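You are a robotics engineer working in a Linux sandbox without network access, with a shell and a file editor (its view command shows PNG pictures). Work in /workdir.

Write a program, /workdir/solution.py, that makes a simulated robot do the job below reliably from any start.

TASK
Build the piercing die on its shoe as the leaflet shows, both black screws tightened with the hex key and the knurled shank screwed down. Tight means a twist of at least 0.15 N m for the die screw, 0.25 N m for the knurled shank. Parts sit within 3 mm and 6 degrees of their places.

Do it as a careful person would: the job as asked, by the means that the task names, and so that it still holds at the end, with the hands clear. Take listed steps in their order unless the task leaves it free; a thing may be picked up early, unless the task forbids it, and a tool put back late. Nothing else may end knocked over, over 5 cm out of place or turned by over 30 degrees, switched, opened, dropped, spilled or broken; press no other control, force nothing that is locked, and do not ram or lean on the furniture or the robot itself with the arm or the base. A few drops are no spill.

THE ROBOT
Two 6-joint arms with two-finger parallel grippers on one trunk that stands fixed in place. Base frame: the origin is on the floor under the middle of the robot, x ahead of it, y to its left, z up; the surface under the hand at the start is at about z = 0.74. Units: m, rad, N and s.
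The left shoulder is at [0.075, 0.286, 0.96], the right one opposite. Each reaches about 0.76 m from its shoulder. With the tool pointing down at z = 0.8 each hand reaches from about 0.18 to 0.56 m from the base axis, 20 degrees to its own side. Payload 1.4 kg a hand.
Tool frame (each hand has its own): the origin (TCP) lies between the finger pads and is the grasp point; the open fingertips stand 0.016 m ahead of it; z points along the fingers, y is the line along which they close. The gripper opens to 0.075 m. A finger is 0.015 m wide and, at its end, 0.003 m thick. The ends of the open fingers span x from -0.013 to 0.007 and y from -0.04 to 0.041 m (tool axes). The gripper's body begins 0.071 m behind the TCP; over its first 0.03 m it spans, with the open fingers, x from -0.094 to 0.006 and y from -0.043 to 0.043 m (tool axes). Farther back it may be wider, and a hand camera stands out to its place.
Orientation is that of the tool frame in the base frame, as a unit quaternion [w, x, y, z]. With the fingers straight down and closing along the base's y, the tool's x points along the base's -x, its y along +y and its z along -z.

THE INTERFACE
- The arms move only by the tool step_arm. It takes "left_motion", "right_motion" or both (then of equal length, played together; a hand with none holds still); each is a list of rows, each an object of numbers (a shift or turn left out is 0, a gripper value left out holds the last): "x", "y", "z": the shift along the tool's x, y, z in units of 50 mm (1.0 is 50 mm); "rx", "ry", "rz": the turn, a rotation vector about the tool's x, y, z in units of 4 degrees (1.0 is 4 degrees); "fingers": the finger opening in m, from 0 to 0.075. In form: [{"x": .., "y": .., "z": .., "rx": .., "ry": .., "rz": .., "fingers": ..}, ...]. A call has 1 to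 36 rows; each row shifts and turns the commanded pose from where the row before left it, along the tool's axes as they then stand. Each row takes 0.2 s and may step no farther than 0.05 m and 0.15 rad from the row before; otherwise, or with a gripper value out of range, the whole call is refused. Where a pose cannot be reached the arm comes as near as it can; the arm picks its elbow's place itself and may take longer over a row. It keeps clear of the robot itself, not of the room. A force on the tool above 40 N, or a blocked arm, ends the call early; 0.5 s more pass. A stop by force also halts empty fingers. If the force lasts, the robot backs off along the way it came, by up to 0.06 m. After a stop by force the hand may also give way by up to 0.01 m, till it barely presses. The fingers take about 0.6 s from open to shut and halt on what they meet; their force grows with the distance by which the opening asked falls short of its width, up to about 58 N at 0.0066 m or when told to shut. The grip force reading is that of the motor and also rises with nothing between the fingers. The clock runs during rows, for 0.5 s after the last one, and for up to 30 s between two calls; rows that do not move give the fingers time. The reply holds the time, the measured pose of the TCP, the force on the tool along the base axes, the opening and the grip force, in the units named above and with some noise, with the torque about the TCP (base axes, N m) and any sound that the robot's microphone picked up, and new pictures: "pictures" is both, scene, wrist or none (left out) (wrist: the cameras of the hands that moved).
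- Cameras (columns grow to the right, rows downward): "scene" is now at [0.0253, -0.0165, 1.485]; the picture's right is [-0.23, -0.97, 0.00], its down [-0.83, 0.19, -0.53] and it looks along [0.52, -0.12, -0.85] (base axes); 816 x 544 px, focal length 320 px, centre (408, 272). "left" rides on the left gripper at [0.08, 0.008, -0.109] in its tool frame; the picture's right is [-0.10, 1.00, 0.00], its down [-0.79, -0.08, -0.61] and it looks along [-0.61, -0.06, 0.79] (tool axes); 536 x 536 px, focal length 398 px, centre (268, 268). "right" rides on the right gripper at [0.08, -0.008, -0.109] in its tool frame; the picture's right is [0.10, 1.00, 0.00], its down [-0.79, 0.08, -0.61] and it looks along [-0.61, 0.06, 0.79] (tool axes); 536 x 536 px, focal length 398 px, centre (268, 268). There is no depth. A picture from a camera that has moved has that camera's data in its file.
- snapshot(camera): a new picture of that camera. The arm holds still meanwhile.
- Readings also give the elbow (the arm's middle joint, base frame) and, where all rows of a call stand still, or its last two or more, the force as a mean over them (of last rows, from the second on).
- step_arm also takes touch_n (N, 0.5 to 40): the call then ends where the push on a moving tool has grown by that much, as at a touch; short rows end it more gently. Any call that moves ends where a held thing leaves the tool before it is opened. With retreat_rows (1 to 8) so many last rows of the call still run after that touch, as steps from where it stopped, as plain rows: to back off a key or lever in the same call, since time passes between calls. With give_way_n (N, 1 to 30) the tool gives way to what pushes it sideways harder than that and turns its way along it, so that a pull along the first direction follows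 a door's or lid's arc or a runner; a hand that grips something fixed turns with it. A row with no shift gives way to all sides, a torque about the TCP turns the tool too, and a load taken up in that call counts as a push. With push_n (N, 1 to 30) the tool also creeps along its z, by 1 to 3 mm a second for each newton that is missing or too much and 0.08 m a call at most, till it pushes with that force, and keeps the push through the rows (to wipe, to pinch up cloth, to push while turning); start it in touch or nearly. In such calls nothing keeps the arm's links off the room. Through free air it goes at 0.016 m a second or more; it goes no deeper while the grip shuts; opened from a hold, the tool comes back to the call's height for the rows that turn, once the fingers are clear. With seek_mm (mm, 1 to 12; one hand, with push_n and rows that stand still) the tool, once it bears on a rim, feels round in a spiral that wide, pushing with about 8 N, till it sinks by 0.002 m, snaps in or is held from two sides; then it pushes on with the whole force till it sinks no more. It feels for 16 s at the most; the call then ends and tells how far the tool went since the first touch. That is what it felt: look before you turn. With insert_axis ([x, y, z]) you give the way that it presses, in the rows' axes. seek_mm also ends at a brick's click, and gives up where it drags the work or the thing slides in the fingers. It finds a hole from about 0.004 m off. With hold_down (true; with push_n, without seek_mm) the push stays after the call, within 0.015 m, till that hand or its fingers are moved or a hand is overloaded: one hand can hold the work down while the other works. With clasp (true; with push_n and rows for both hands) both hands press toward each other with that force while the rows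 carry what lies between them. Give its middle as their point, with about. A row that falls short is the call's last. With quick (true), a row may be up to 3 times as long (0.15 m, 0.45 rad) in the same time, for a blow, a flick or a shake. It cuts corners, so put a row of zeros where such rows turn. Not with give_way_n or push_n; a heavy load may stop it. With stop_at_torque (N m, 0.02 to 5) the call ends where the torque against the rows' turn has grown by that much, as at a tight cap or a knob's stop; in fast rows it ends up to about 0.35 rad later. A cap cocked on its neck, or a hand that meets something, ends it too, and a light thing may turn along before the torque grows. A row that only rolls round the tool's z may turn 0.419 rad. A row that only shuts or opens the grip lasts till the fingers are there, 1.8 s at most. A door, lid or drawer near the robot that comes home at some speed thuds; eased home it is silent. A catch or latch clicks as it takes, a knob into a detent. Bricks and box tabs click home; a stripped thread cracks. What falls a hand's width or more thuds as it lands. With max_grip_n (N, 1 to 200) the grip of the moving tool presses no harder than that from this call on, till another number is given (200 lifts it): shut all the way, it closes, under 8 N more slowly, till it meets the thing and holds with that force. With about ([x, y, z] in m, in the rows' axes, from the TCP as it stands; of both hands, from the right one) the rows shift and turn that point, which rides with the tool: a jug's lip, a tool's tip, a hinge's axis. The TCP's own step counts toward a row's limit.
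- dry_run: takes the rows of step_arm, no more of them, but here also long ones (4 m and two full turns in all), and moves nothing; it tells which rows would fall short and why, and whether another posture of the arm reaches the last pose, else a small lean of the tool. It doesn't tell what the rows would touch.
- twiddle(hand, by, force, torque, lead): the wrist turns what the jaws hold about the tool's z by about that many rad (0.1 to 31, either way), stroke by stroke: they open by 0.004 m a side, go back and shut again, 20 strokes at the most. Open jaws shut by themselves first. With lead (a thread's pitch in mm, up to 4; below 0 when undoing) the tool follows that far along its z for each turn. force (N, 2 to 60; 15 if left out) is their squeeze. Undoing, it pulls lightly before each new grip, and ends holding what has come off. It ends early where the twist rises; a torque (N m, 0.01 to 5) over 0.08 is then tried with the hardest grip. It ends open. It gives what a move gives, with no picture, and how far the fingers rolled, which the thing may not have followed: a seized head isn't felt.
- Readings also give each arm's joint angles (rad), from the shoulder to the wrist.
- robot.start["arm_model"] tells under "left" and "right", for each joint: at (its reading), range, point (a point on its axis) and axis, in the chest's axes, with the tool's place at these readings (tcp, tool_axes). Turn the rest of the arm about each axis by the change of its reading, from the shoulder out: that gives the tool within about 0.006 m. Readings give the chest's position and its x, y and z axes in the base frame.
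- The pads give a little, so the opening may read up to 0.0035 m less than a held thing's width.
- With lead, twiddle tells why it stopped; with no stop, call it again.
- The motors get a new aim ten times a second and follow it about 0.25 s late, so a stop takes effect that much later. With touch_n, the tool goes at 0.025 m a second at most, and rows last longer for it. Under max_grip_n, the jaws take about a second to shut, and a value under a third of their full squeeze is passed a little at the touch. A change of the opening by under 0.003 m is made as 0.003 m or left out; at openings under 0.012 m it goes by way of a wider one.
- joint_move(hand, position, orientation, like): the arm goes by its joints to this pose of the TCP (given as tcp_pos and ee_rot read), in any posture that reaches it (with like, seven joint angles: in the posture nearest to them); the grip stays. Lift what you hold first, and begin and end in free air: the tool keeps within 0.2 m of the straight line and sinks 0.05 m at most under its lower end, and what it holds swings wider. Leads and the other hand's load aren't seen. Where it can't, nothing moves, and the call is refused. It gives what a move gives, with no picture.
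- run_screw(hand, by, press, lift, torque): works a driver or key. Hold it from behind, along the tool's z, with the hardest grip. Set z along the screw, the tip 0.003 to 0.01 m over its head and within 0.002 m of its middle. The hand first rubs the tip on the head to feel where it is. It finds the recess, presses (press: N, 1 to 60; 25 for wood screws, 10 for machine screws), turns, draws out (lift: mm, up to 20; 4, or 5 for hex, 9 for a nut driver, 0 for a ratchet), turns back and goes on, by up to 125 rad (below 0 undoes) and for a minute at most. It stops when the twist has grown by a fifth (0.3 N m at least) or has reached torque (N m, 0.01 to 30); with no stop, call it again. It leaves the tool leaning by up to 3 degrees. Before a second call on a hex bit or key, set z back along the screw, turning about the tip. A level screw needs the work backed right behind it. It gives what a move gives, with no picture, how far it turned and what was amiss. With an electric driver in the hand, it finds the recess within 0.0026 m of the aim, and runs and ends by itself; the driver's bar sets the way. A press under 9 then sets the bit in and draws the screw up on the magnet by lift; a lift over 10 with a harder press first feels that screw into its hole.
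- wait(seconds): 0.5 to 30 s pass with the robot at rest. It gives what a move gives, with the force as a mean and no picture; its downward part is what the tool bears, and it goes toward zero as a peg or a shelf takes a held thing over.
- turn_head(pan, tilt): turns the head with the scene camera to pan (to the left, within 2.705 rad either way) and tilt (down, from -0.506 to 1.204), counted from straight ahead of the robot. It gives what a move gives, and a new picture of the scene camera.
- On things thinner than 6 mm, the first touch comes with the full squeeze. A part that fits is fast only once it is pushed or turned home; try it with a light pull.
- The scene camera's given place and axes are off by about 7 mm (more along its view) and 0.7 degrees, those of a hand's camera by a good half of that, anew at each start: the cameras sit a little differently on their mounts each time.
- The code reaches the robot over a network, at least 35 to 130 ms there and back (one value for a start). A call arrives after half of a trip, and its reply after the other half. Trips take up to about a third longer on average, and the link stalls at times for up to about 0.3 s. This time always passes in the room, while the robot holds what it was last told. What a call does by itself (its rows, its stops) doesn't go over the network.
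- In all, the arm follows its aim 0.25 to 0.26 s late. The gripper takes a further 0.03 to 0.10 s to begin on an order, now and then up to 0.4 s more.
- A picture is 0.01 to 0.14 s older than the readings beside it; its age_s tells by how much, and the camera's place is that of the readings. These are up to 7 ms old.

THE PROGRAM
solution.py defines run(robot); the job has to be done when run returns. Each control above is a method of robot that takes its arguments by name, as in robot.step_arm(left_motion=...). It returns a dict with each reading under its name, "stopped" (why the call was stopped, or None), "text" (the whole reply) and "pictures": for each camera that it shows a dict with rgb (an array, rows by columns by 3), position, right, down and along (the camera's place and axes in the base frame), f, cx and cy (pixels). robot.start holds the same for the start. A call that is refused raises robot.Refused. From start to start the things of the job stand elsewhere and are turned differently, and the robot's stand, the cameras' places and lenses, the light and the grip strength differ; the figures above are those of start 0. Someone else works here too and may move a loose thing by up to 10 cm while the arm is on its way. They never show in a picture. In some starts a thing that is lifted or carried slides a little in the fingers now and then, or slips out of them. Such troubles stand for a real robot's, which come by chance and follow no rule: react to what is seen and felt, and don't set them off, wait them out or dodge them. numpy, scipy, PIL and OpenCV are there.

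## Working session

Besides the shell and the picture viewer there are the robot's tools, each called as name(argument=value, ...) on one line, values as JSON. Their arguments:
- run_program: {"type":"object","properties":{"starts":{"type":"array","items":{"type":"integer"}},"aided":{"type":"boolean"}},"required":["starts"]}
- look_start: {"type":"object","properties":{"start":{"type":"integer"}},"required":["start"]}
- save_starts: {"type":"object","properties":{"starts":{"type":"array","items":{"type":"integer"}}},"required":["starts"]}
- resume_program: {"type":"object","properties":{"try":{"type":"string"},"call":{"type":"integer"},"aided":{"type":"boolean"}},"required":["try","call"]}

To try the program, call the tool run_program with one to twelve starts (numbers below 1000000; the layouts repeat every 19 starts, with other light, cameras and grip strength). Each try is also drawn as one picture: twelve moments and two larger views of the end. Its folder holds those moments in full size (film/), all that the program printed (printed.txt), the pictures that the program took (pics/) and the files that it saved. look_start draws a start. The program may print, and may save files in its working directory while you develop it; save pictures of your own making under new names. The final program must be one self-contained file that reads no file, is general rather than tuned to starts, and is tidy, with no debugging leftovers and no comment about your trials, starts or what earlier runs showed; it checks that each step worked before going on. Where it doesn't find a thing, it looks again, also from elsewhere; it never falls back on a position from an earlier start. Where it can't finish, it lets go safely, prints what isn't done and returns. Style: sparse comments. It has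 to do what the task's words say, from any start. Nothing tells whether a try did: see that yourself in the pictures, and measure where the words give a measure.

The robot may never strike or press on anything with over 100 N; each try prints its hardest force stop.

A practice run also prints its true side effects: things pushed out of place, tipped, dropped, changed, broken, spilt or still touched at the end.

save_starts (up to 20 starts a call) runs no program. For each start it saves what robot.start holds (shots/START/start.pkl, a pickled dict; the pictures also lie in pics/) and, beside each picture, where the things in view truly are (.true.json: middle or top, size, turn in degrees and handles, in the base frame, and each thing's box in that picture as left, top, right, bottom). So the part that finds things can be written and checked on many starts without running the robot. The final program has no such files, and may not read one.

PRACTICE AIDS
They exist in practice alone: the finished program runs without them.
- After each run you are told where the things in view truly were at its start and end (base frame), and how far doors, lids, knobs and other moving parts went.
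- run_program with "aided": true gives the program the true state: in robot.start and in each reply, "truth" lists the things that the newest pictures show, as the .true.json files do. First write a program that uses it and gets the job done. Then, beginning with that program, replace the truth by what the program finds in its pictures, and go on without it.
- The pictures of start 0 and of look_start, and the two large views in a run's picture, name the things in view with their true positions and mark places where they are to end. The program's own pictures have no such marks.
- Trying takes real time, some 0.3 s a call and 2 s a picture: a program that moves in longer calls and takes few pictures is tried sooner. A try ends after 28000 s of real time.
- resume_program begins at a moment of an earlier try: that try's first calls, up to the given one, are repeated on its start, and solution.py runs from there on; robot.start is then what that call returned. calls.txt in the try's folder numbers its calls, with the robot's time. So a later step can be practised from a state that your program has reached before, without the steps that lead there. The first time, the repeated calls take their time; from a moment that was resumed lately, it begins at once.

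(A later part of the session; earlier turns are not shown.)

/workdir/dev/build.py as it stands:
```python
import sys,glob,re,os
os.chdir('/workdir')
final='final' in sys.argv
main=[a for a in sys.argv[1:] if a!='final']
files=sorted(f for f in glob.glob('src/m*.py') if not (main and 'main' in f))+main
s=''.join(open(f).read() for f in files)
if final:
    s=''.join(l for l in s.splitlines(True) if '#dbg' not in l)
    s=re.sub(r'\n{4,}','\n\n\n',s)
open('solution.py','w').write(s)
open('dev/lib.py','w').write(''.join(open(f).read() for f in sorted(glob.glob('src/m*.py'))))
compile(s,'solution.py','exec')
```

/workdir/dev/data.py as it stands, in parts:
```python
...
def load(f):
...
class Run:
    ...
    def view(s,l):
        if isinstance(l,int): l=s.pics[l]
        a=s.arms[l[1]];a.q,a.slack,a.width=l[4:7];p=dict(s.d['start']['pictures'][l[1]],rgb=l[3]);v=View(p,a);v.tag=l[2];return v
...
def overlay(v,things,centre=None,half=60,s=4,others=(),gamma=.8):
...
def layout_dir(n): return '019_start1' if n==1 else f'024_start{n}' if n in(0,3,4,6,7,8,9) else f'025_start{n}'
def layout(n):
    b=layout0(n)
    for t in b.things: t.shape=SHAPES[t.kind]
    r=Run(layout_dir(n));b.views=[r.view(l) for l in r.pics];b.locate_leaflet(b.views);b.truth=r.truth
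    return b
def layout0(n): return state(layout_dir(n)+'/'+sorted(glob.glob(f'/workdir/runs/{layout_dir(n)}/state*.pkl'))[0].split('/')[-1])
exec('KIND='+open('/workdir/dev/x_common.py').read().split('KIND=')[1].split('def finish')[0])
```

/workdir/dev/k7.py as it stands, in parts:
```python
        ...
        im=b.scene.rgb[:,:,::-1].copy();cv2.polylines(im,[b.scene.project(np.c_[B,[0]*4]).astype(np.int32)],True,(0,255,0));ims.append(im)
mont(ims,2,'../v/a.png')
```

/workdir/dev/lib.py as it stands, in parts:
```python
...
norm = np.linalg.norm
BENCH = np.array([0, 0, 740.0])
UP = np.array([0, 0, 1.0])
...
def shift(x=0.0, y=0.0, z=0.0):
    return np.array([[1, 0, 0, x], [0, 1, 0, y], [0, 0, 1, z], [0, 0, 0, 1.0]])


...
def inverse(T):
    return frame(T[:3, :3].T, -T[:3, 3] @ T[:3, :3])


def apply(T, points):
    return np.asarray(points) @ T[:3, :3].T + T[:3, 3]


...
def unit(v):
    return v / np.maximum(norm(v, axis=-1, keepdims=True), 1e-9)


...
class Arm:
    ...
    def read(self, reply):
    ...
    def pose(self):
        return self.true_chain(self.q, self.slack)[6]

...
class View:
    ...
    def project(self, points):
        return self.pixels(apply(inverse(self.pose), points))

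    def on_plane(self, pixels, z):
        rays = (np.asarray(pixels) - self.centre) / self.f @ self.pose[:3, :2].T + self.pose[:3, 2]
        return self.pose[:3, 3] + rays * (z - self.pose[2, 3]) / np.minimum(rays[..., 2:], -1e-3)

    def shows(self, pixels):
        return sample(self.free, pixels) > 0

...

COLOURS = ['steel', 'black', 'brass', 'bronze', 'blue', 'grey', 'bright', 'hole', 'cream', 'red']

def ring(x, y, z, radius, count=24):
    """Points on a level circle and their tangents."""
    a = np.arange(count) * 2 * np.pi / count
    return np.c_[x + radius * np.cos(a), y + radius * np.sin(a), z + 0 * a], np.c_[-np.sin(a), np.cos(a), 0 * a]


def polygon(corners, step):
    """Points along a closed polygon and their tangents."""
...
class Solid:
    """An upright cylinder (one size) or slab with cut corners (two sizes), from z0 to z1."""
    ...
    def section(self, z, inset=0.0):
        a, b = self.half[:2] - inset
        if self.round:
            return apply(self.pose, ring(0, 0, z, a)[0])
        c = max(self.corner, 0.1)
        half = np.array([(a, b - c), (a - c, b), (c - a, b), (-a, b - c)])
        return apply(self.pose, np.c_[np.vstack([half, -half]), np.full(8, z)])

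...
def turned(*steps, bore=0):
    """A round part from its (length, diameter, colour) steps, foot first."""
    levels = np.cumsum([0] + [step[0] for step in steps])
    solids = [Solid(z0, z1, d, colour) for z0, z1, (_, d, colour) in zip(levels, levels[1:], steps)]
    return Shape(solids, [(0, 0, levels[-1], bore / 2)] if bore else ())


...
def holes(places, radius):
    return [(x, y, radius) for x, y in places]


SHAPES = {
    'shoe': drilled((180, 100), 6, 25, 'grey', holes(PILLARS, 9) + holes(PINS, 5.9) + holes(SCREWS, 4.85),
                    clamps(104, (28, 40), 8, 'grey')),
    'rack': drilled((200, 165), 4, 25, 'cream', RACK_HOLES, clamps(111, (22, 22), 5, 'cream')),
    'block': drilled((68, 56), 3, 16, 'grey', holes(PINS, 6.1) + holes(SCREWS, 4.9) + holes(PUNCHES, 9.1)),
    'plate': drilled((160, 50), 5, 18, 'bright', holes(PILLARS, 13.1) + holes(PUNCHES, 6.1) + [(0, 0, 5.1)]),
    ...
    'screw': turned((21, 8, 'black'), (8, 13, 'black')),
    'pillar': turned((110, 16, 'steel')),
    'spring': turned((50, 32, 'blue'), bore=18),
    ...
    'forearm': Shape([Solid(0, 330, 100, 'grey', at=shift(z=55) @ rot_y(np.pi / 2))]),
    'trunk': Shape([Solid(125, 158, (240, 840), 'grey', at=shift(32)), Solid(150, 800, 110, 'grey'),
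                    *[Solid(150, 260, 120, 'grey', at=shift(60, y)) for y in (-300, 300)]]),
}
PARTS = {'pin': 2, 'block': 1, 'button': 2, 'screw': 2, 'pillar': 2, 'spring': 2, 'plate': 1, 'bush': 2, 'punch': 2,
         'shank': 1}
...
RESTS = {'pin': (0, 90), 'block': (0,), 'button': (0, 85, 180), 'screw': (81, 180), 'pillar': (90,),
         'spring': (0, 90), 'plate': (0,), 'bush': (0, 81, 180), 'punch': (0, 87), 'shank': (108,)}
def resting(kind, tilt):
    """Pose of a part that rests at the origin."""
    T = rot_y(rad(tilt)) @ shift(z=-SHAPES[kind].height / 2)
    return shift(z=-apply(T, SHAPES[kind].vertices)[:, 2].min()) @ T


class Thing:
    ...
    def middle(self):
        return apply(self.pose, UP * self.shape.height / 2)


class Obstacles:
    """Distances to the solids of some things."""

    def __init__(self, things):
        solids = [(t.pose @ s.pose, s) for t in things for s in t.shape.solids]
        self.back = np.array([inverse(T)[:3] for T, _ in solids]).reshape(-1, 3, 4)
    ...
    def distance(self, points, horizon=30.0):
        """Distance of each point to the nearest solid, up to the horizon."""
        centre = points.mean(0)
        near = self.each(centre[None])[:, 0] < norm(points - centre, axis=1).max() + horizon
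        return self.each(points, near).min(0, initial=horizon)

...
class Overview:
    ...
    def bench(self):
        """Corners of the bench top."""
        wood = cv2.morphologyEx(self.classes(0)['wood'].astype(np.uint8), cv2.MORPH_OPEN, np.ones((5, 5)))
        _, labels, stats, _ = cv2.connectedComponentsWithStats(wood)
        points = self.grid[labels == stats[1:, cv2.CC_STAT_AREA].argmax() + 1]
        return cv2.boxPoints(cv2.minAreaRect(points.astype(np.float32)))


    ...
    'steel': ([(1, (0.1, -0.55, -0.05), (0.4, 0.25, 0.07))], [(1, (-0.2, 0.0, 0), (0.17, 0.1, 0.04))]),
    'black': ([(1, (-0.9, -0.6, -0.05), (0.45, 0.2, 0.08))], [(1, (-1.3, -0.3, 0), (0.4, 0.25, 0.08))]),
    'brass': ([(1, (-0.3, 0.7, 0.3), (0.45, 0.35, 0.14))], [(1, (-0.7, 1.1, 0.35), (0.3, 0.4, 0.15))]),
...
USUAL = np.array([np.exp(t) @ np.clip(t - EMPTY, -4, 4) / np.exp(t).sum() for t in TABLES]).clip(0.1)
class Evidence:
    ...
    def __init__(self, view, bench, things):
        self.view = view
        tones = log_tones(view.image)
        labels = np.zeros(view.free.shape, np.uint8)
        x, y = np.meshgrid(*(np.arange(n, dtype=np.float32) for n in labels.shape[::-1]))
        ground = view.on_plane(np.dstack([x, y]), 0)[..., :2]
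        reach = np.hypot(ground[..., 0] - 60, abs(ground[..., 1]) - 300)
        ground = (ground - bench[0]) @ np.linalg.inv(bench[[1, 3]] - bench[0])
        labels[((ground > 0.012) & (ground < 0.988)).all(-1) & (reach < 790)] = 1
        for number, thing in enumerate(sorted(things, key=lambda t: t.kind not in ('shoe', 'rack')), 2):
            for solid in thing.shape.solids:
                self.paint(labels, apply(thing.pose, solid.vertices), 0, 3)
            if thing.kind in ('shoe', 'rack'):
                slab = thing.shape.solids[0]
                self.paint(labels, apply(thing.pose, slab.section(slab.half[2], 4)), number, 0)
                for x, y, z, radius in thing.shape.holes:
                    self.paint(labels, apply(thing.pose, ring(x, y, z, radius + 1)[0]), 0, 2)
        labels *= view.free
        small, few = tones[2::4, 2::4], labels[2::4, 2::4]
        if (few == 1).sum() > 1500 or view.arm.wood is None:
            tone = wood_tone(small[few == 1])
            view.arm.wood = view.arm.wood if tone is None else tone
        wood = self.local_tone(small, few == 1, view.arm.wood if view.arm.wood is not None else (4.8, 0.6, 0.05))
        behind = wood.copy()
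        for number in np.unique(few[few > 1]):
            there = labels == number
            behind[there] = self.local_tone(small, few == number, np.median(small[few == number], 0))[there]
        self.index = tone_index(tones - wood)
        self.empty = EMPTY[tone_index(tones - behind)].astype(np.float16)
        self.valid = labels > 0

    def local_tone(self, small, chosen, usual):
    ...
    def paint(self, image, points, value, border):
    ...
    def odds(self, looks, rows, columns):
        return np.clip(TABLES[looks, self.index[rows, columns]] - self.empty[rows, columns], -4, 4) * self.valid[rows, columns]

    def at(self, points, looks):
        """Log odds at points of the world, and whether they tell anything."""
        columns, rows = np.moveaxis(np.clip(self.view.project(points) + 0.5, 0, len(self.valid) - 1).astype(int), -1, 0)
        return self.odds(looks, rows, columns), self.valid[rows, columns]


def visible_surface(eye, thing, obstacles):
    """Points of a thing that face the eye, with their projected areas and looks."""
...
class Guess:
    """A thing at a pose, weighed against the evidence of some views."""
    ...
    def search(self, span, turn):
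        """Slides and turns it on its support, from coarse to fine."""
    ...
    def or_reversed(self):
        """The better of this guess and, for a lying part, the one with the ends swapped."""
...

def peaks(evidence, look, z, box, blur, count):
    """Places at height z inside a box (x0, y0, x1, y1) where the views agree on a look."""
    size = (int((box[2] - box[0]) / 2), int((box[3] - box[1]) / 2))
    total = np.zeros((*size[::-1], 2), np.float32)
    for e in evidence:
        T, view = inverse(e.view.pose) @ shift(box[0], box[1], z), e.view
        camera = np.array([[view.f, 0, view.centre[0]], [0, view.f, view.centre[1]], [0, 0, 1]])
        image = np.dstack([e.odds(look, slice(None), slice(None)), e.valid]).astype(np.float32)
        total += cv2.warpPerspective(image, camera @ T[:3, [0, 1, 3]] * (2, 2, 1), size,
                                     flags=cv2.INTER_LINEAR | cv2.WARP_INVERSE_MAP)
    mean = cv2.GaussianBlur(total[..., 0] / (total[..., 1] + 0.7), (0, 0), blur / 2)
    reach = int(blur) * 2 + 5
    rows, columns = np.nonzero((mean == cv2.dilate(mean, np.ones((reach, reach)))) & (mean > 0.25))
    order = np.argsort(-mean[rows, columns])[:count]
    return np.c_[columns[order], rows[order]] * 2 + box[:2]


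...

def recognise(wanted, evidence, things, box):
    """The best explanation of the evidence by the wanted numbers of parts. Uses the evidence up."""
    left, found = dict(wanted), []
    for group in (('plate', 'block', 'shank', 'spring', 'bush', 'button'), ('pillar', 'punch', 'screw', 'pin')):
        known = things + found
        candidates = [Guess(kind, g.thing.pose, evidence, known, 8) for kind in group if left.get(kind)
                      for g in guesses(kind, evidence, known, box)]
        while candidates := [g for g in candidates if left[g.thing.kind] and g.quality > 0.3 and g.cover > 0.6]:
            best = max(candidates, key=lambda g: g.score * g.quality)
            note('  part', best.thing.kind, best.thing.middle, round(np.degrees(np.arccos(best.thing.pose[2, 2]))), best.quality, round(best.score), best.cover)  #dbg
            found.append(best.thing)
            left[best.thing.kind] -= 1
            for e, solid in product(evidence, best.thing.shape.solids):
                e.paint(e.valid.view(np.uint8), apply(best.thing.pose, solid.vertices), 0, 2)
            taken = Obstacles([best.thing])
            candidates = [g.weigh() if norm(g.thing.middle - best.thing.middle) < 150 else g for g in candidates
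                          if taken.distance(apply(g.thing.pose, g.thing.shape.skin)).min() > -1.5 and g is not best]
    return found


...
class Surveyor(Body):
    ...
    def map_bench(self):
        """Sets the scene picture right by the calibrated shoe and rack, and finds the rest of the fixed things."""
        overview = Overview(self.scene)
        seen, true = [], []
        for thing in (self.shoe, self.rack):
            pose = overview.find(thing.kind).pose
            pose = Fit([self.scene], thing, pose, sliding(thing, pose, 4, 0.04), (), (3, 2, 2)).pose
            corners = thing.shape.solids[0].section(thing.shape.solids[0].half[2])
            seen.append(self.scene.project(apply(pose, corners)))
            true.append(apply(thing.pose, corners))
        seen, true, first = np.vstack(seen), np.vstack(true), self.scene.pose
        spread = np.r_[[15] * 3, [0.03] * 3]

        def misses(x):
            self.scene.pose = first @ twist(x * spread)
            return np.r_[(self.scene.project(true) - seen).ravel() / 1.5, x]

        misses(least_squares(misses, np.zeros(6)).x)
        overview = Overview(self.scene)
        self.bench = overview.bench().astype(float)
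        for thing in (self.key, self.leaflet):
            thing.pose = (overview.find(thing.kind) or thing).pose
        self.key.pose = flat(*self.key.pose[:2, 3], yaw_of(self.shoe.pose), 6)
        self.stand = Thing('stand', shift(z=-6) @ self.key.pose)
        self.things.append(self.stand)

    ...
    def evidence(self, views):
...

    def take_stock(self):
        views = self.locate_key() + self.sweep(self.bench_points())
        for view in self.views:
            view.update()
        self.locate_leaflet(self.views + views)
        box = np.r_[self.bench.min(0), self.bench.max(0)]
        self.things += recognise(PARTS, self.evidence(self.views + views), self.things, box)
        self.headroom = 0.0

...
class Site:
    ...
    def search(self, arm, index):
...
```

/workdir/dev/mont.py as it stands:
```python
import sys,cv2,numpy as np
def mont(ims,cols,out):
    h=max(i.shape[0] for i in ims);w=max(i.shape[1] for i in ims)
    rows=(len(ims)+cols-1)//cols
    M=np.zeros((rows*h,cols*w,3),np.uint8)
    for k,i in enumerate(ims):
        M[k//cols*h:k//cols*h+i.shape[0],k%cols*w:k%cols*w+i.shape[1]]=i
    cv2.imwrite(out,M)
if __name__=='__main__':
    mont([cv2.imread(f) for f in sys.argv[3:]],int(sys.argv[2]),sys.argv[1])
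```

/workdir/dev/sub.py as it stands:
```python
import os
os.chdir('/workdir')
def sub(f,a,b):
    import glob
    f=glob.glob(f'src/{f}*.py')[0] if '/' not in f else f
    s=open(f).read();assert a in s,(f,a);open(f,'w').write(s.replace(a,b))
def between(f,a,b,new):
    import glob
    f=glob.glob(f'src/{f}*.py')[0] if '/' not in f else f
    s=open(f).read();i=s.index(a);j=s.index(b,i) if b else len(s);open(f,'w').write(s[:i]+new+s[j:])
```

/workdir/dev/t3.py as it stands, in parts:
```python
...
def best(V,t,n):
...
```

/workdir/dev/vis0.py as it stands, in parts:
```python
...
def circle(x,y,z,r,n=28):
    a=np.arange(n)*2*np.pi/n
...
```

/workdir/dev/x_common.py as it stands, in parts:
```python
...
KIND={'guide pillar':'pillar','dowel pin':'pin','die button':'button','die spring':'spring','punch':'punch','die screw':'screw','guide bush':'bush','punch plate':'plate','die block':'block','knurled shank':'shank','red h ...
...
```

View /workdir/v/a.png

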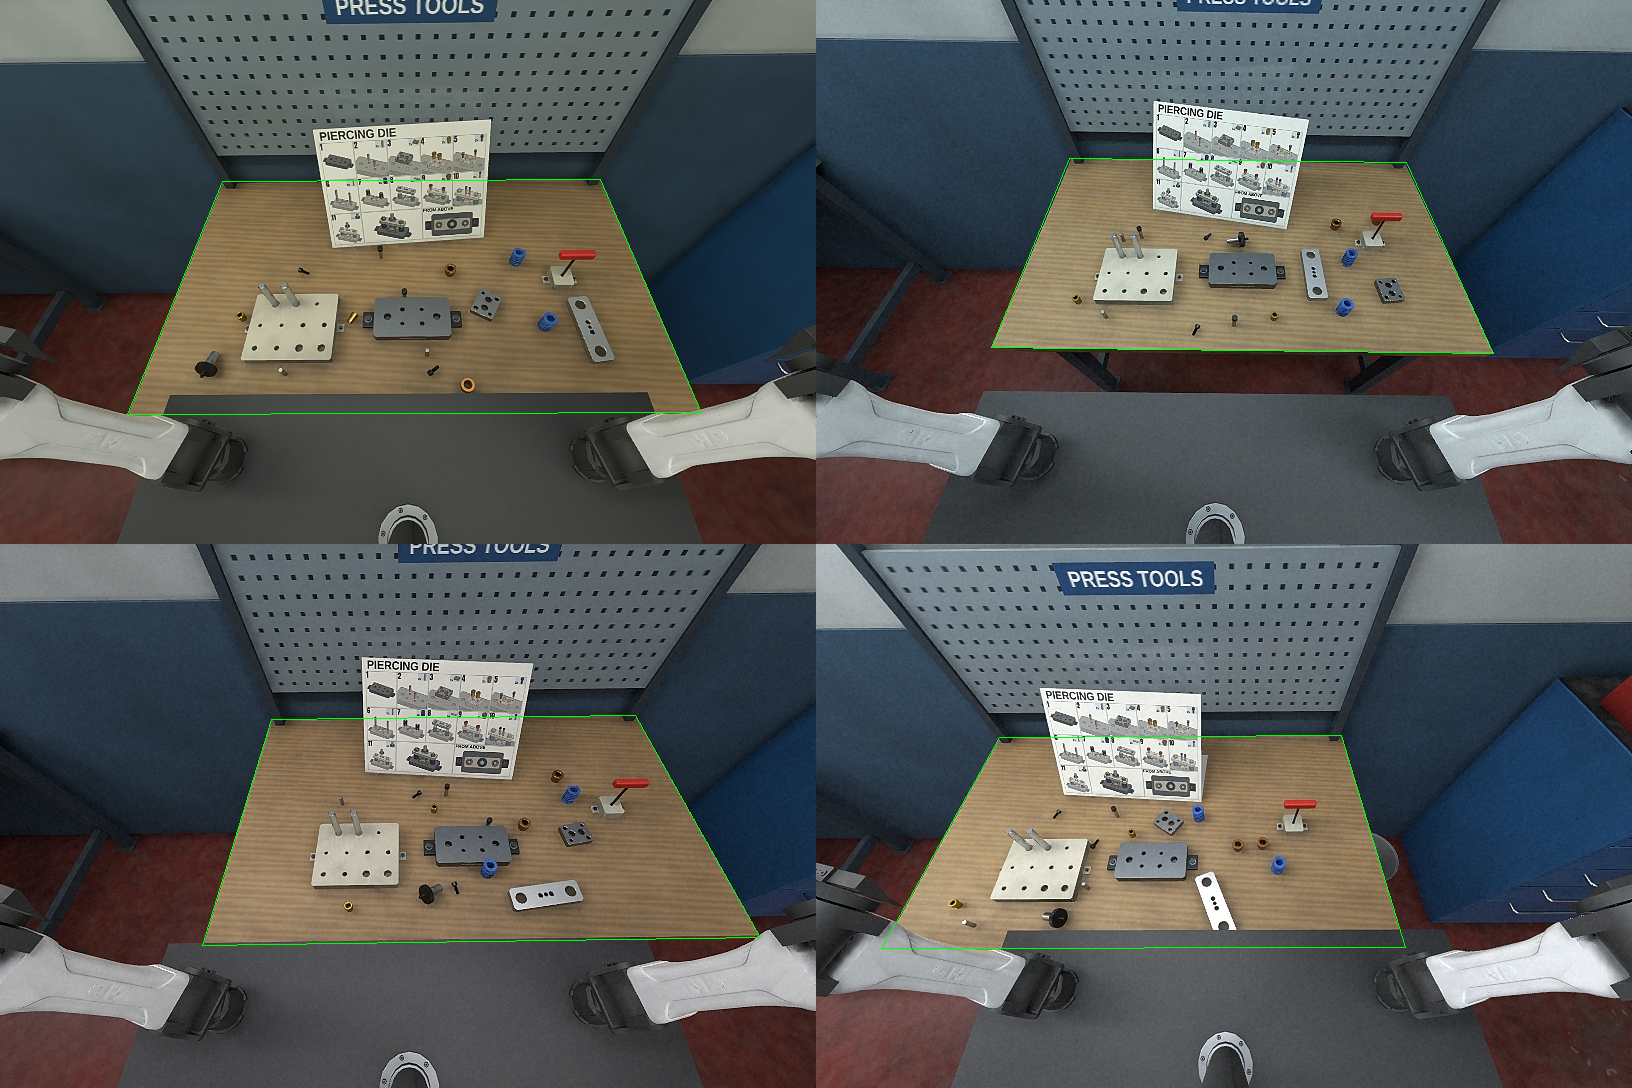

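```bash
cd /workdir/dev && export OMP_NUM_THREADS=1 OPENBLAS_NUM_THREADS=1 && cat > t4.py <<'E'
from data import *
import lib,sys
from multiprocessing import Pool
def detect(n):
    b=layout(n);t0=time.time();Q=[]
    lib.note=lambda*a:Q.append(a) if a[0]=='  part' else 0
    old=[t for t in b.things if t.kind in PARTS];b.things=[t for t in b.things if t.kind not in PARTS]
    F=recognise(PARTS,b.evidence(b.views),b.things,np.r_[b.bench.min(0),b.bench.max(0)])
    F=[getattr(f,'thing',f) for f in F]
    TT=[(KIND[t['name']],np.array(t['centre'])*1e3-BENCH,t['tilt']) for t in b.truth] or [(f.kind,f.middle,np.degrees(np.arccos(f.pose[2,2]))) for f in old]
    A=[(f.middle,min((t[1] for t in TT if t[0]==f.kind),key=lambda p:norm(p-f.middle),default=f.middle+999)) for f in F]
    A=np.array([a for a in A if norm(a[0]-a[1])<40]);M,_=cv2.estimateAffinePartial2D(A[:,0,:2].copy(),A[:,1,:2].copy(),method=cv2.LMEDS)
    o=[]
    for f,q in zip(F,Q):
        p=M@np.r_[f.middle[:2],1];c=min((t for t in TT if t[0]==f.kind),key=lambda t:norm(t[1][:2]-p),default=None)
        e=norm(c[1][:2]-p) if c else -1
        bad=e>4 or c and abs(c[2]-q[3])>6
        if bad or q[4]<.9 or q[6]<1.6: o.append(f"{f.kind}{q[3]}:q{q[4]:.2f},c{q[6]:.1f}"+(f",BAD e{e:.0f}({f.middle[0]:.0f},{f.middle[1]:.0f})" if bad else ''))
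    Mi=np.linalg.inv(np.r_[M,[[0,0,1]]])
    miss=[(k,(Mi@np.r_[c[:2],1])[:2].round(),t) for k,c,t in TT if k in PARTS and not any(f.kind==k and norm(M@np.r_[f.middle[:2],1]-c[:2])<10 for f in F)]
    print(n,len(b.views),f'{time.time()-t0:.0f}s',len(F),' '.join(o),'MISSED' if miss else '',*miss,flush=True)
    pickle.dump([(f.kind,f.pose) for f in F],open(f'../runs/{layout_dir(n)}/found.pkl','wb'))
if __name__=='__main__':
    with Pool(2) as p: p.map(detect,[int(a) for a in sys.argv[1:]] or range(19),1)
E
timeout 575 python t4.py
```

```text
1 51 10s 17  
0 53 10s 17  
3 52 11s 17  
2 55 11s 17 punch87:q1.56,c2.0,BAD e681(798,-557) MISSED ('punch', array([399.,   6.]), 0)
4 54 11s 17 spring0:q2.10,c6.5,BAD e4(633,6) 
5 55 11s 17  
6 49 10s 17 pillar0:q0.77,c5.7 
7 55 11s 17  
8 50 11s 17  
9 58 11s 17 pillar0:q0.63,c6.4 
10 51 10s 15  MISSED ('pin', array([523., 280.]), 90) ('screw', array([589., 175.]), 81)
11 55 11s 16  MISSED ('pillar', array([497., -40.]), 0)
12 54 11s 16 bush0:q1.73,c7.9,BAD e8(653,-374) button180:q1.62,c7.7,BAD e471(672,-507) screw81:q0.78,c7.9 MISSED ('button', array([ 363., -151.]), 0) ('bush', array([ 677., -505.]), 0)
13 59 12s 17  
14 55 12s 17 punch0:q2.12,c0.9,BAD e345(206,-407) pillar0:q0.82,c5.3 pillar0:q0.76,c5.9 MISSED ('punch', array([ 475., -190.]), 0)
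15 56 11s 17 pillar0:q0.46,c6.5 
16 53 12s 17 shank108:q2.20,c1.0,BAD e988(829,-358) pillar90:q2.00,c0.8,BAD e832(168,-325) punch0:q2.30,c0.9,BAD e314(124,416) screw180:q2.04,c7.9,BAD e203(205,403) punch87:q0.98,c1.9,BAD e620(161,-196) pin0:q1.63,c1.2,BAD e527(162,-161) pin0:q1.74,c0.7,BAD e517(162,-151) MISSED ('pillar', array([378., 530.]), 0) ('pin', array([279., 353.]), 0) ('punch', array([497., 325.]), 0) ('pin', array([183., 602.]), 0) ('screw', array([497., 504.]), 81) ('shank', array([201., 407.]), 108) ('punch', array([417., 529.]), 0)
17 52 10s 17  
18 52 11s 17  
```

```bash
cd /workdir/dev && export OMP_NUM_THREADS=1 OPENBLAS_NUM_THREADS=1 && cat > t5.py <<'E'
from data import *
import sys
ims=[]
for a in sys.argv[1:]:
    n,x,y,z=map(int,a.split(','));b=layout(n);p=np.array([x,y,z],float)
    F=[Thing(*f) for f in pickle.load(open(f'../runs/{layout_dir(n)}/found.pkl','rb'))];F=[f for f in F if norm(f.middle-p)<70]
    E=b.evidence(b.views);E=[e for e in E if e.view.shows(e.view.project(p[None]))[0]]
    E.sort(key=lambda e:norm(e.view.pose[:3,3]-p)+500*(not e.at(p[None],0)[1][0]))
    print(a,len(E),[round(norm(e.view.pose[:3,3]-p)) for e in E[:6]])
    for e in E[:6]:
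        v=e.view;v.rgb=v.rgb.copy();v.rgb[~e.valid]=(v.rgb[~e.valid]*[.6,.6,1]).astype(np.uint8)
        im=overlay(v,F,p,half=50,s=3);cv2.putText(im,f'{n} {v.arm.name[0]}',(3,14),0,.5,(255,255,255));ims.append(im)
    ims+=[ims[-1]*0]*(6-len(E[:6]))
mont(ims,6,'../v/a.png')
E
python t5.py 10,523,280,5 10,589,175,5 11,497,-40,60 12,677,-505,13 16,165,-160,10
```

```text
10,523,280,5 13 [304, 332, 344, 352, 378, 410]
10,589,175,5 18 [352, 394, 417, 479, 487, 513]
11,497,-40,60 25 [271, 298, 299, 302, 303, 313]
12,677,-505,13 19 [353, 383, 413, 415, 416, 488]
16,165,-160,10 6 [326, 371, 378, 493, 323, 632]
```

View /workdir/v/a.png

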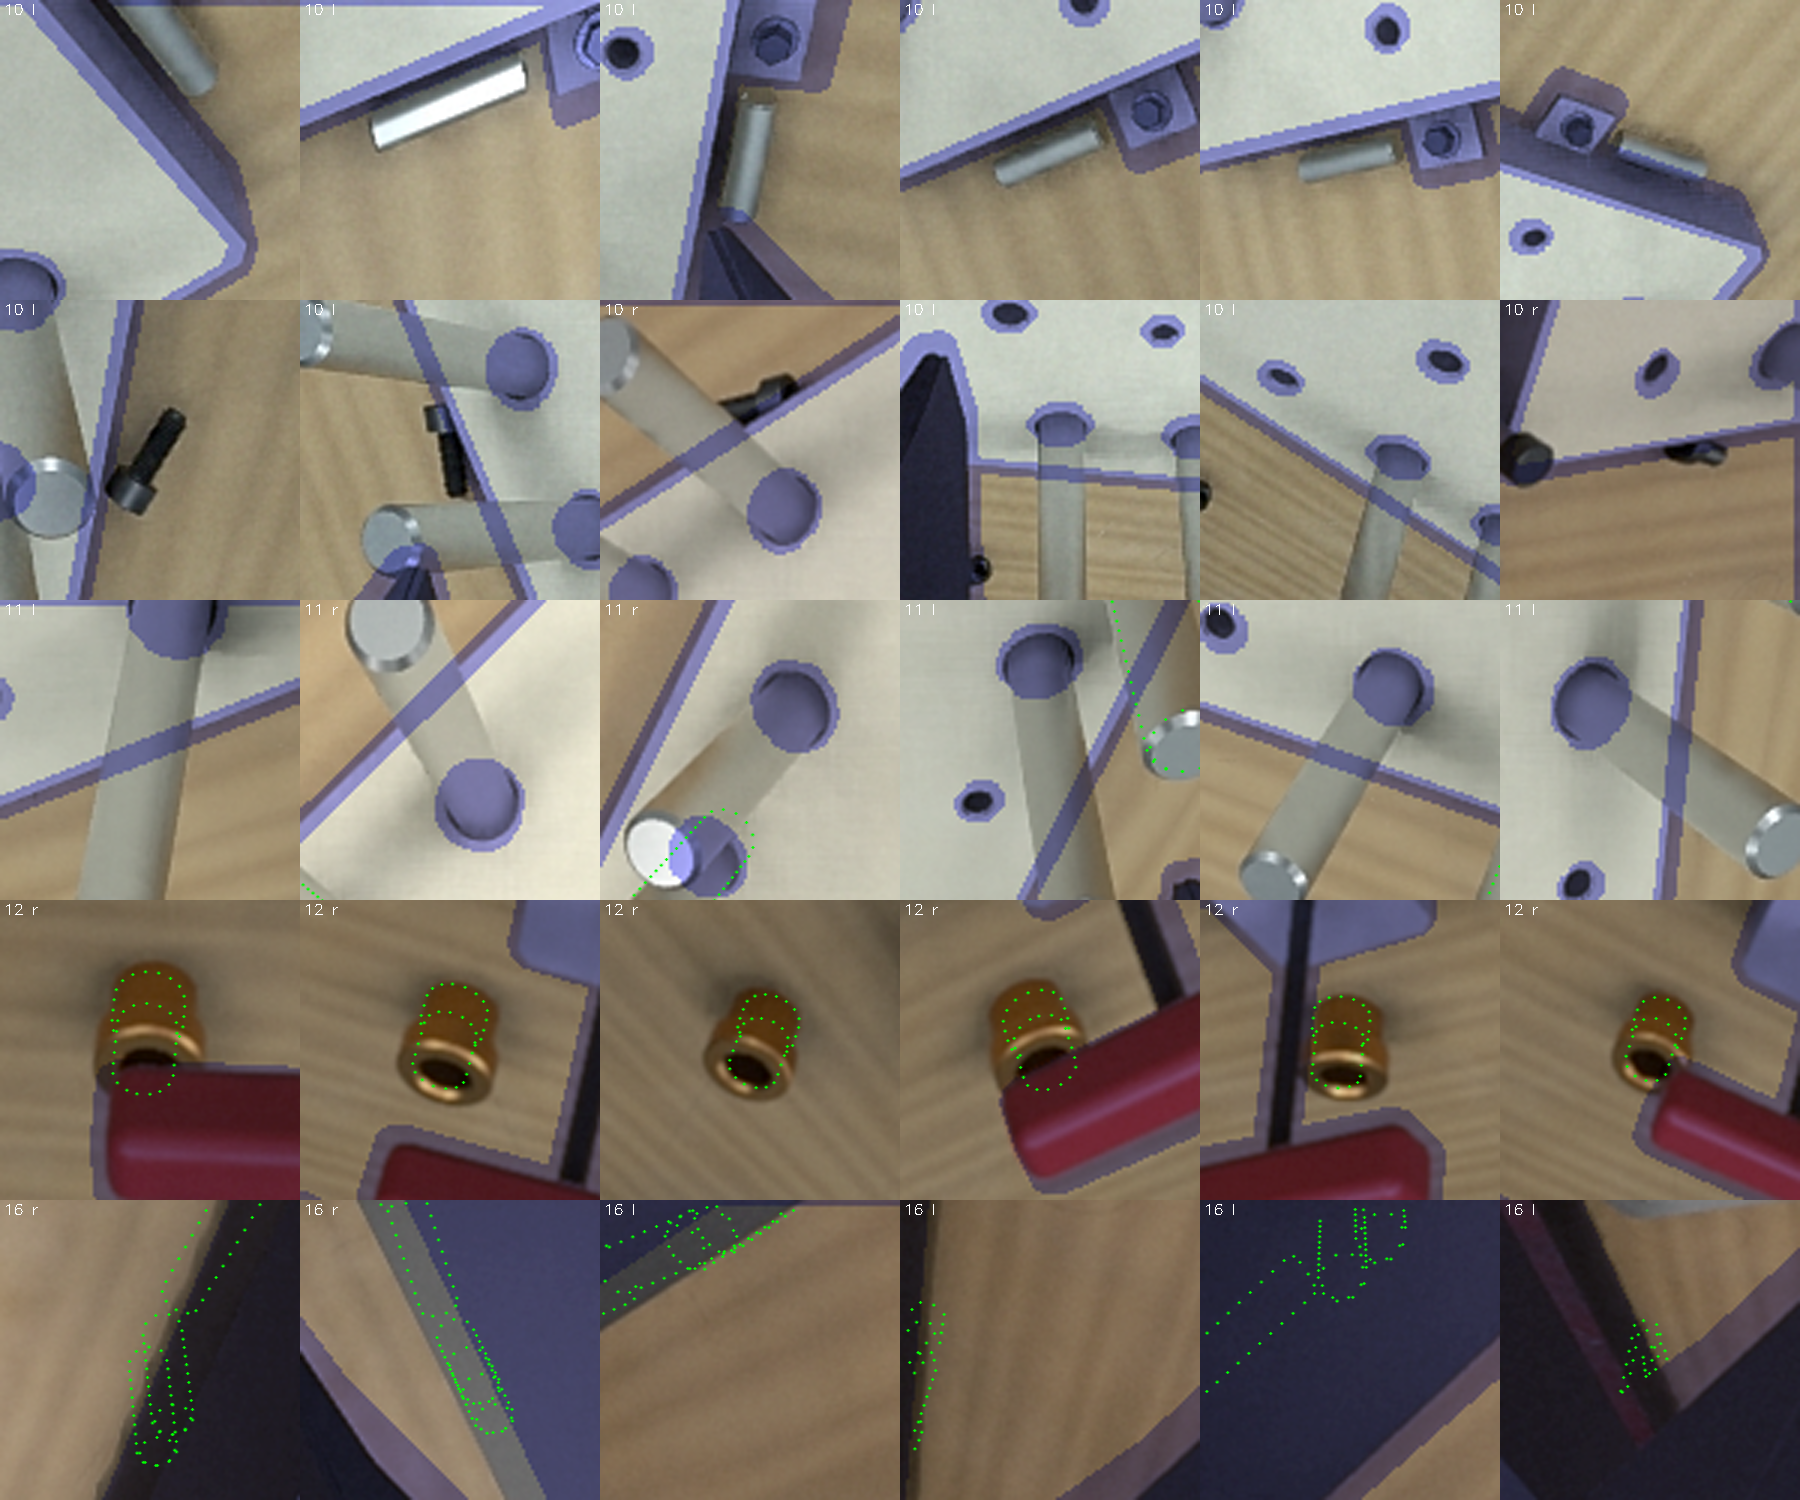

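```bash
cd /workdir/dev && export OMP_NUM_THREADS=1 OPENBLAS_NUM_THREADS=1 && cat > k6.py <<'E'
from data import *
b=layout(16);ims=[]
def pts(x,z): return polygon(np.array([(x,-415,z),(x,415,z),(-50,415,z),(-50,-415,z)],float),8)[0]
V=sorted(b.views,key=lambda v:-(v.shows(v.project(pts(147,153)))&(apply(inverse(v.pose),pts(147,153))[:,2]>30)).sum())[:6]
for v in V:
    im=np.clip((v.rgb[:,:,::-1]/255.)**.6*255,0,255).astype(np.uint8)
    for (x,z),c in (((147,153),(0,0,255)),((147,125),(0,255,0)),((147,95),(255,255,0))):
        P=pts(x,z);P=P[apply(inverse(v.pose),P)[:,2]>30]
        for q in v.project(P): cv2.circle(im,tuple(q.astype(int).tolist()),1,c,-1)
    print(v.pose[:3,3]);ims.append(im)
mont(ims,3,'../v/a.png')
E
python k6.py
```

```text
[ 158.92 -174.06  221.85]
[ 492.06 -128.93  219.91]
[ 403.94 -212.45  251.66]
[ 253.57 -332.68  271.62]
[194.7   14.02 350.29]
[ 89.04 -99.29 317.86]
```

View /workdir/v/a.png

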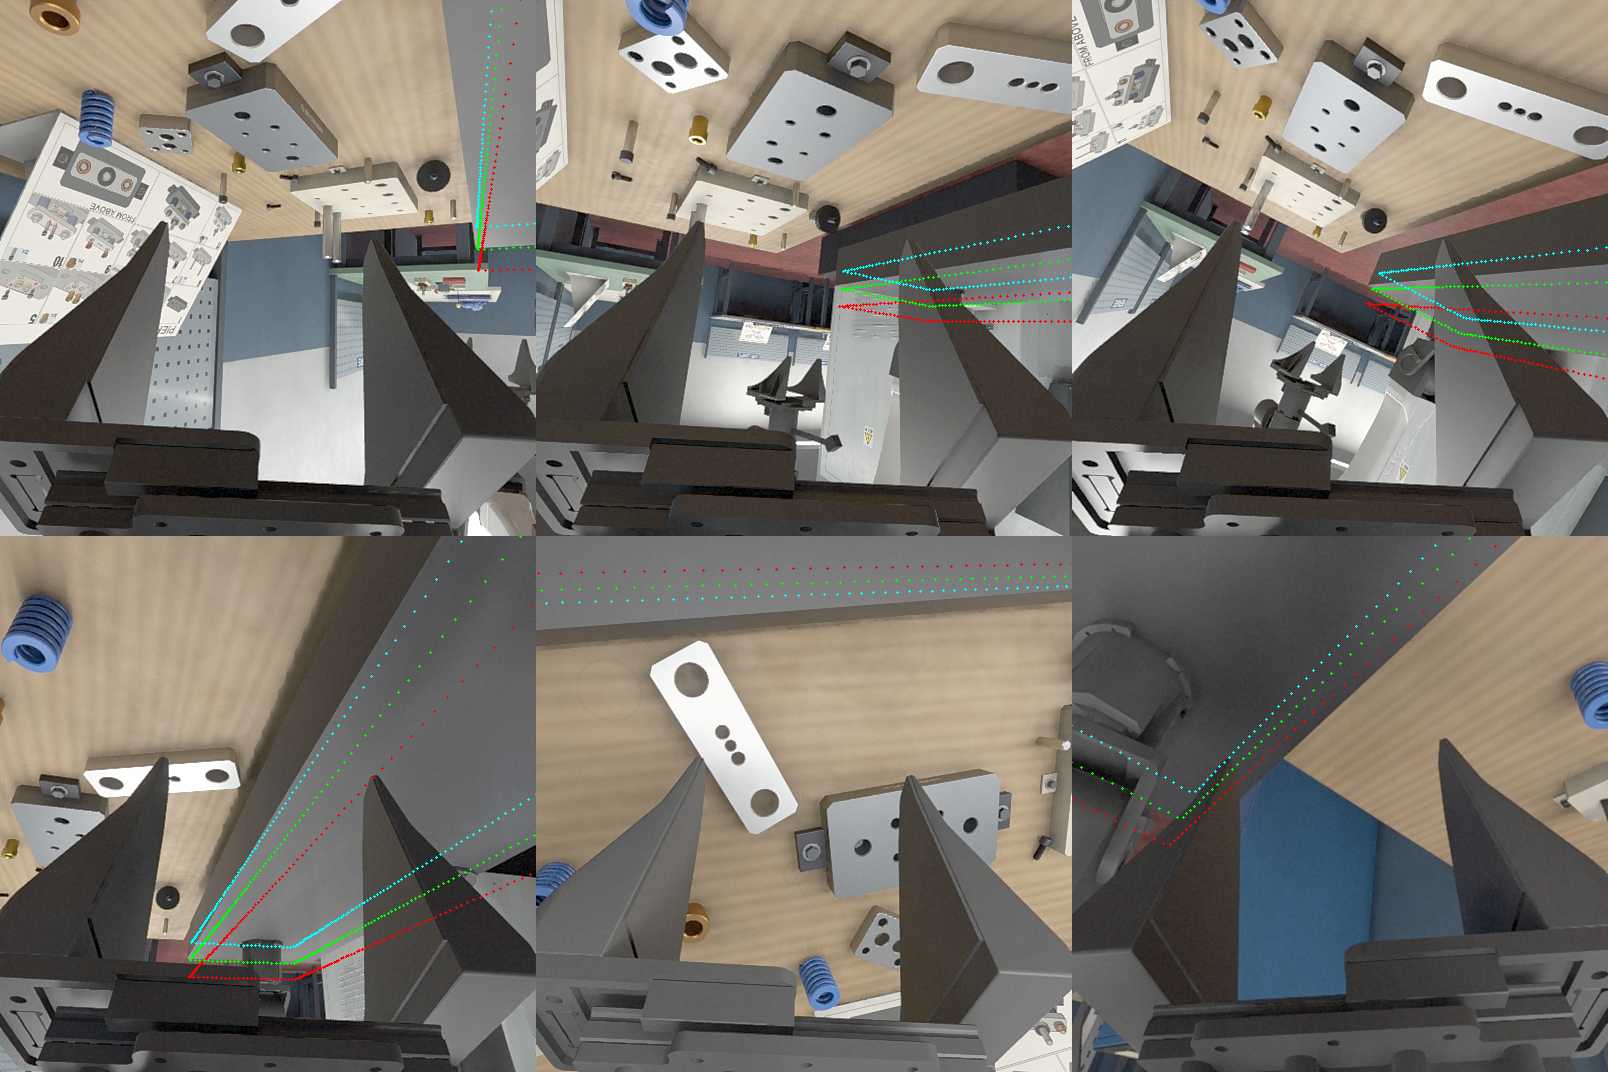

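```bash
cd /workdir/dev && export OMP_NUM_THREADS=1 OPENBLAS_NUM_THREADS=1 && cat >> k6.py <<'E'
def tri(L):
    A=[];c=[]
    for i,p in L:
        v=V[i];o=v.pose[:3,3];d=np.r_[(np.array(p)-v.centre)/v.f,1]@v.pose[:3,:3].T;n=unit(np.array([d[2],-d[0]]));A.append(n);c.append(n@o[[0,2]])
    x=np.linalg.lstsq(np.array(A),np.array(c),rcond=None)[0];print(x,np.array(A)@x-c)
tri([(3,(435,4)),(4,(0,93)),(4,(535,54)),(5,(453,4)),(5,(211,222)),(1,(534,224)),(0,(443,2))])
tri([(3,(355,4)),(4,(0,106)),(4,(535,66)),(1,(534,176))])
print(b.scene.on_plane([(1015-816,931-544),(1432-816,931-544)],113),b.bench)
E
python k6.py | tail -8
```

```text
[ 89.04 -99.29 317.86]
[164.11 107.87] [  0.9   -3.29 -12.44   5.47   7.94   7.56  -0.37]
[160.98  52.98] [ 12.75  -0.49 -10.24  -3.1 ]
[[ 150.74  424.4   113.  ]
 [ 169.04 -404.63  113.  ]] [[ 127.11  791.43]
 [ 156.99 -403.55]
 [ 843.11 -386.4 ]
 [ 813.24  808.58]]
```

```bash
cd /workdir && export OMP_NUM_THREADS=1 OPENBLAS_NUM_THREADS=1 && PYTHONPATH=dev python - <<'E'
from sub import *
sub('m3',"Solid(125, 158, (240, 840), 'grey', at=shift(32)), Solid(150, 800, 110, 'grey'),\n                    *[Solid(150, 260,","Solid(45, 116, (260, 850), 'grey', at=shift(38)), Solid(110, 800, 110, 'grey'),\n                    *[Solid(110, 260,")
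sub('m3',"COLOURS = ['steel', ","COLOURS = ['steel', 'polished', ")
sub('m3',"turned((110, 16, 'steel'))","turned((110, 16, 'polished'))")
sub('m3',"""        return apply(self.pose, UP * self.shape.height / 2)
""","""        return apply(self.pose, UP * self.shape.height / 2)

    @property
    def top(self):
        \"\"\"Height of the level face on which a part may lie, or None.\"\"\"
        if self.firm and self.kind in ('shoe', 'rack', 'block', 'plate'):
            return self.pose[2, 3] + self.shape.holes[0, 2]
""")
between('m4d',"    'black': (","    'blue':","""    'polished': ([(1, (0.1, -0.55, -0.05), (0.4, 0.25, 0.07))],
                 [(0.4, (-0.2, 0, 0), (0.17, 0.1, 0.04)), (0.6, (0.05, -0.35, 0), (0.17, 0.13, 0.04))]),
    'black': ([(1, (-0.9, -0.6, -0.05), (0.45, 0.2, 0.08))], [(1, (-1.3, -0.3, 0), (0.4, 0.25, 0.08))]),
    'brass': ([(1, (-0.3, 0.7, 0.3), (0.45, 0.35, 0.14))], [(1, (-0.7, 1.1, 0.35), (0.3, 0.4, 0.15))]),
    'bronze': ([(1, (-0.3, 0.6, 0.02), (0.45, 0.35, 0.11))], [(1, (-0.8, 1.2, 0.08), (0.3, 0.45, 0.18))]),
""")
between('m4d',"        ground = (ground - bench[0])","        labels *= view.free","""        sides = bench[[1, 3]] - bench[0]
        margins = (0.5 - abs((ground - bench[0]) @ np.linalg.inv(sides) - 0.5)) * norm(sides, axis=1)
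        labels[(margins.min(-1) > 20) & (reach < 790)] = 1
        self.tops = {1: None}
        for number, thing in enumerate(sorted(things, key=lambda t: t.top or t.pose[2, 3] + t.shape.height), 2):
            for solid in thing.shape.solids:
                self.paint(labels, apply(thing.pose, solid.vertices), 0, 14 if thing.kind == 'trunk' else 3)
            if thing.top:
                slab = thing.shape.solids[0]
                self.paint(labels, apply(thing.pose, slab.section(slab.half[2], 4)), number, 0)
                for x, y, z, radius in thing.shape.holes:
                    self.paint(labels, apply(thing.pose, ring(x, y, z, radius + 1)[0]), 0, 2)
                self.tops[number] = thing
""")
sub('m4d',"        self.valid = labels > 0\n","        self.labels, self.valid = labels, labels > 0\n")
sub('m4d',"""    def at(self, points, looks):""","""    def over(self, support, look):
        \"\"\"An image of the log odds where a support is behind, and of that mask.\"\"\"
        mask = self.valid & np.isin(self.labels, [n for n, top in self.tops.items() if top is support])
        return np.dstack([self.odds(look, slice(None), slice(None)) * mask, mask]).astype(np.float32)

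    def at(self, points, looks):""")
between('m4d',"def peaks","def recognise",'''def peaks(evidence, support, look, z, box, blur):
    """Places at height z inside a box (x0, y0, x1, y1) where the views agree on a look."""
    size = (int((box[2] - box[0]) / 2), int((box[3] - box[1]) / 2))
    total = np.zeros((*size[::-1], 2), np.float32)
    for e in evidence:
        T, view = inverse(e.view.pose) @ shift(box[0], box[1], z), e.view
        camera = np.array([[view.f, 0, view.centre[0]], [0, view.f, view.centre[1]], [0, 0, 1]])
        total += cv2.warpPerspective(e.over(support, look), camera @ T[:3, [0, 1, 3]] * (2, 2, 1), size,
                                     flags=cv2.INTER_LINEAR | cv2.WARP_INVERSE_MAP)
    mean = cv2.GaussianBlur(total[..., 0] / (total[..., 1] + 1.2), (0, 0), blur / 2)
    reach = int(blur) * 2 + 5
    rows, columns = np.nonzero((mean == cv2.dilate(mean, np.ones((reach, reach)))) & (mean > 0.2))
    order = np.argsort(-mean[rows, columns])[:3 if support else 7]
    return np.c_[columns[order], rows[order]] * 2 + box[:2]


def guesses(kind, evidence, things, box, supports):
    """Likely poses of a kind of part: on a support (None is the bench), or in a hole of the rack."""
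    shape, found = SHAPES[kind], []
    obstacles = Obstacles(things)
    for tilt, support in product(RESTS[kind], supports):
        thing = Thing(kind, shift(z=support.top if support else 0) @ resting(kind, tilt))
        points, area, looks = visible_surface(1000 * UP, thing, Obstacles([thing]))
        look = np.bincount(looks, area * USUAL[looks]).argmax()
        anchor = np.average(points[looks == look], 0, area[looks == look])
        blur = np.sqrt(area[looks == look].sum()) / 3.5
        for x, y in peaks(evidence, support, look, anchor[2], box, blur):
            span = 5 + blur / 2 + norm(anchor[:2])
            guess = Guess(kind, shift(x, y) @ thing.pose, evidence, things, 4)
            guess = guess.search(span, np.pi if shape.round else np.pi / 2).or_reversed()
            borne = not support or Obstacles([support]).distance(np.r_[guess.thing.middle[:2], support.top][None])[0] < 3
            if borne and obstacles.distance(apply(guess.thing.pose, shape.skin)).min() > -4:
                found.append(guess)
    for rack in (t for t in things if t.kind == 'rack' and shape.round):
        foot = shape.solids[0]
        for x, y, z, radius in rack.shape.holes:
            pose = rack.pose @ shift(x, y, max(6, z - 2 * foot.half[2]))
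            if foot.half[0] < radius and (pose[:2, 3] > box[:2]).all() and (pose[:2, 3] < box[2:]).all():
                guess = Guess(kind, pose, evidence, things, 4)
                if guess.quality > 0:
                    found.append(guess.search(max(radius - foot.half[0], 2), 0))
    return [g for g in found if g.quality > 0.15]


''')
sub('m4d',"def recognise(wanted, evidence, things, box):","def recognise(wanted, evidence, things, box, supports=(None,)):")
sub('m4d',"guesses(kind, evidence, known, box)]","guesses(kind, evidence, known, box, supports)]")
sub('m4d',"known = things + found","known = things + [g.thing for g in found]")
sub('m4d',"found.append(best.thing)","found.append(best)")
sub('m4d',"key=lambda g: g.score * g.quality)","key=lambda g: g.score * g.quality * min(g.cover, 3))")
sub('m6',"        self.bench = overview.bench().astype(float)\n","""        self.bench = overview.bench().astype(float)
        self.bench[self.bench[:, 0] > self.bench[:, 0].mean(), 0] -= 45  # posts stand on its back edge
""")
sub('m6',"self.things += recognise(PARTS, self.evidence(self.views + views), self.things, box)","self.things += [g.thing for g in recognise(PARTS, self.evidence(self.views + views), self.things, box)]")
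s=open('dev/data.py').read()
s=s.replace("b.truth=r.truth\n","b.truth=r.truth\n    b.bench[b.bench[:,0]>b.bench[:,0].mean(),0]-=45\n")
open('dev/data.py','w').write(s)
E
python dev/build.py dev/x_common.py dev/x_c.py && cd dev && timeout 575 python t4.py
```

```text
1 51 11s 17  
0 53 12s 17  
3 52 12s 17  
2 55 13s 17  
4 54 12s 17 spring0:q2.10,c6.5,BAD e4(633,6) 
5 55 12s 17  
6 49 11s 17  
7 55 12s 17  
8 50 11s 17  
9 58 12s 17  
10 51 11s 17 screw81:q2.04,c2.5,BAD e100(626,65) MISSED ('screw', array([589., 175.]), 81)
11 55 12s 17  
12 54 11s 17 bush0:q1.86,c7.9,BAD e6(653,-374) screw81:q0.78,c7.9 
13 59 12s 17  
14 55 12s 17  
15 56 11s 17  
16 53 11s 17 plate0:q1.76,c7.1,BAD e5(249,32) 
17 52 12s 17  
18 52 11s 17  
```

```bash
cd /workdir/dev && export OMP_NUM_THREADS=1 OPENBLAS_NUM_THREADS=1 && python t5.py 10,626,65,15 10,589,175,5 12,630,15,5 12,653,-374,13
```

```text
10,626,65,15 18 [371, 391, 413, 419, 423, 437]
10,589,175,5 18 [352, 394, 417, 479, 487, 513]
12,630,15,5 23 [371, 371, 382, 389, 397, 407]
12,653,-374,13 20 [341, 348, 349, 351, 375, 386]
```

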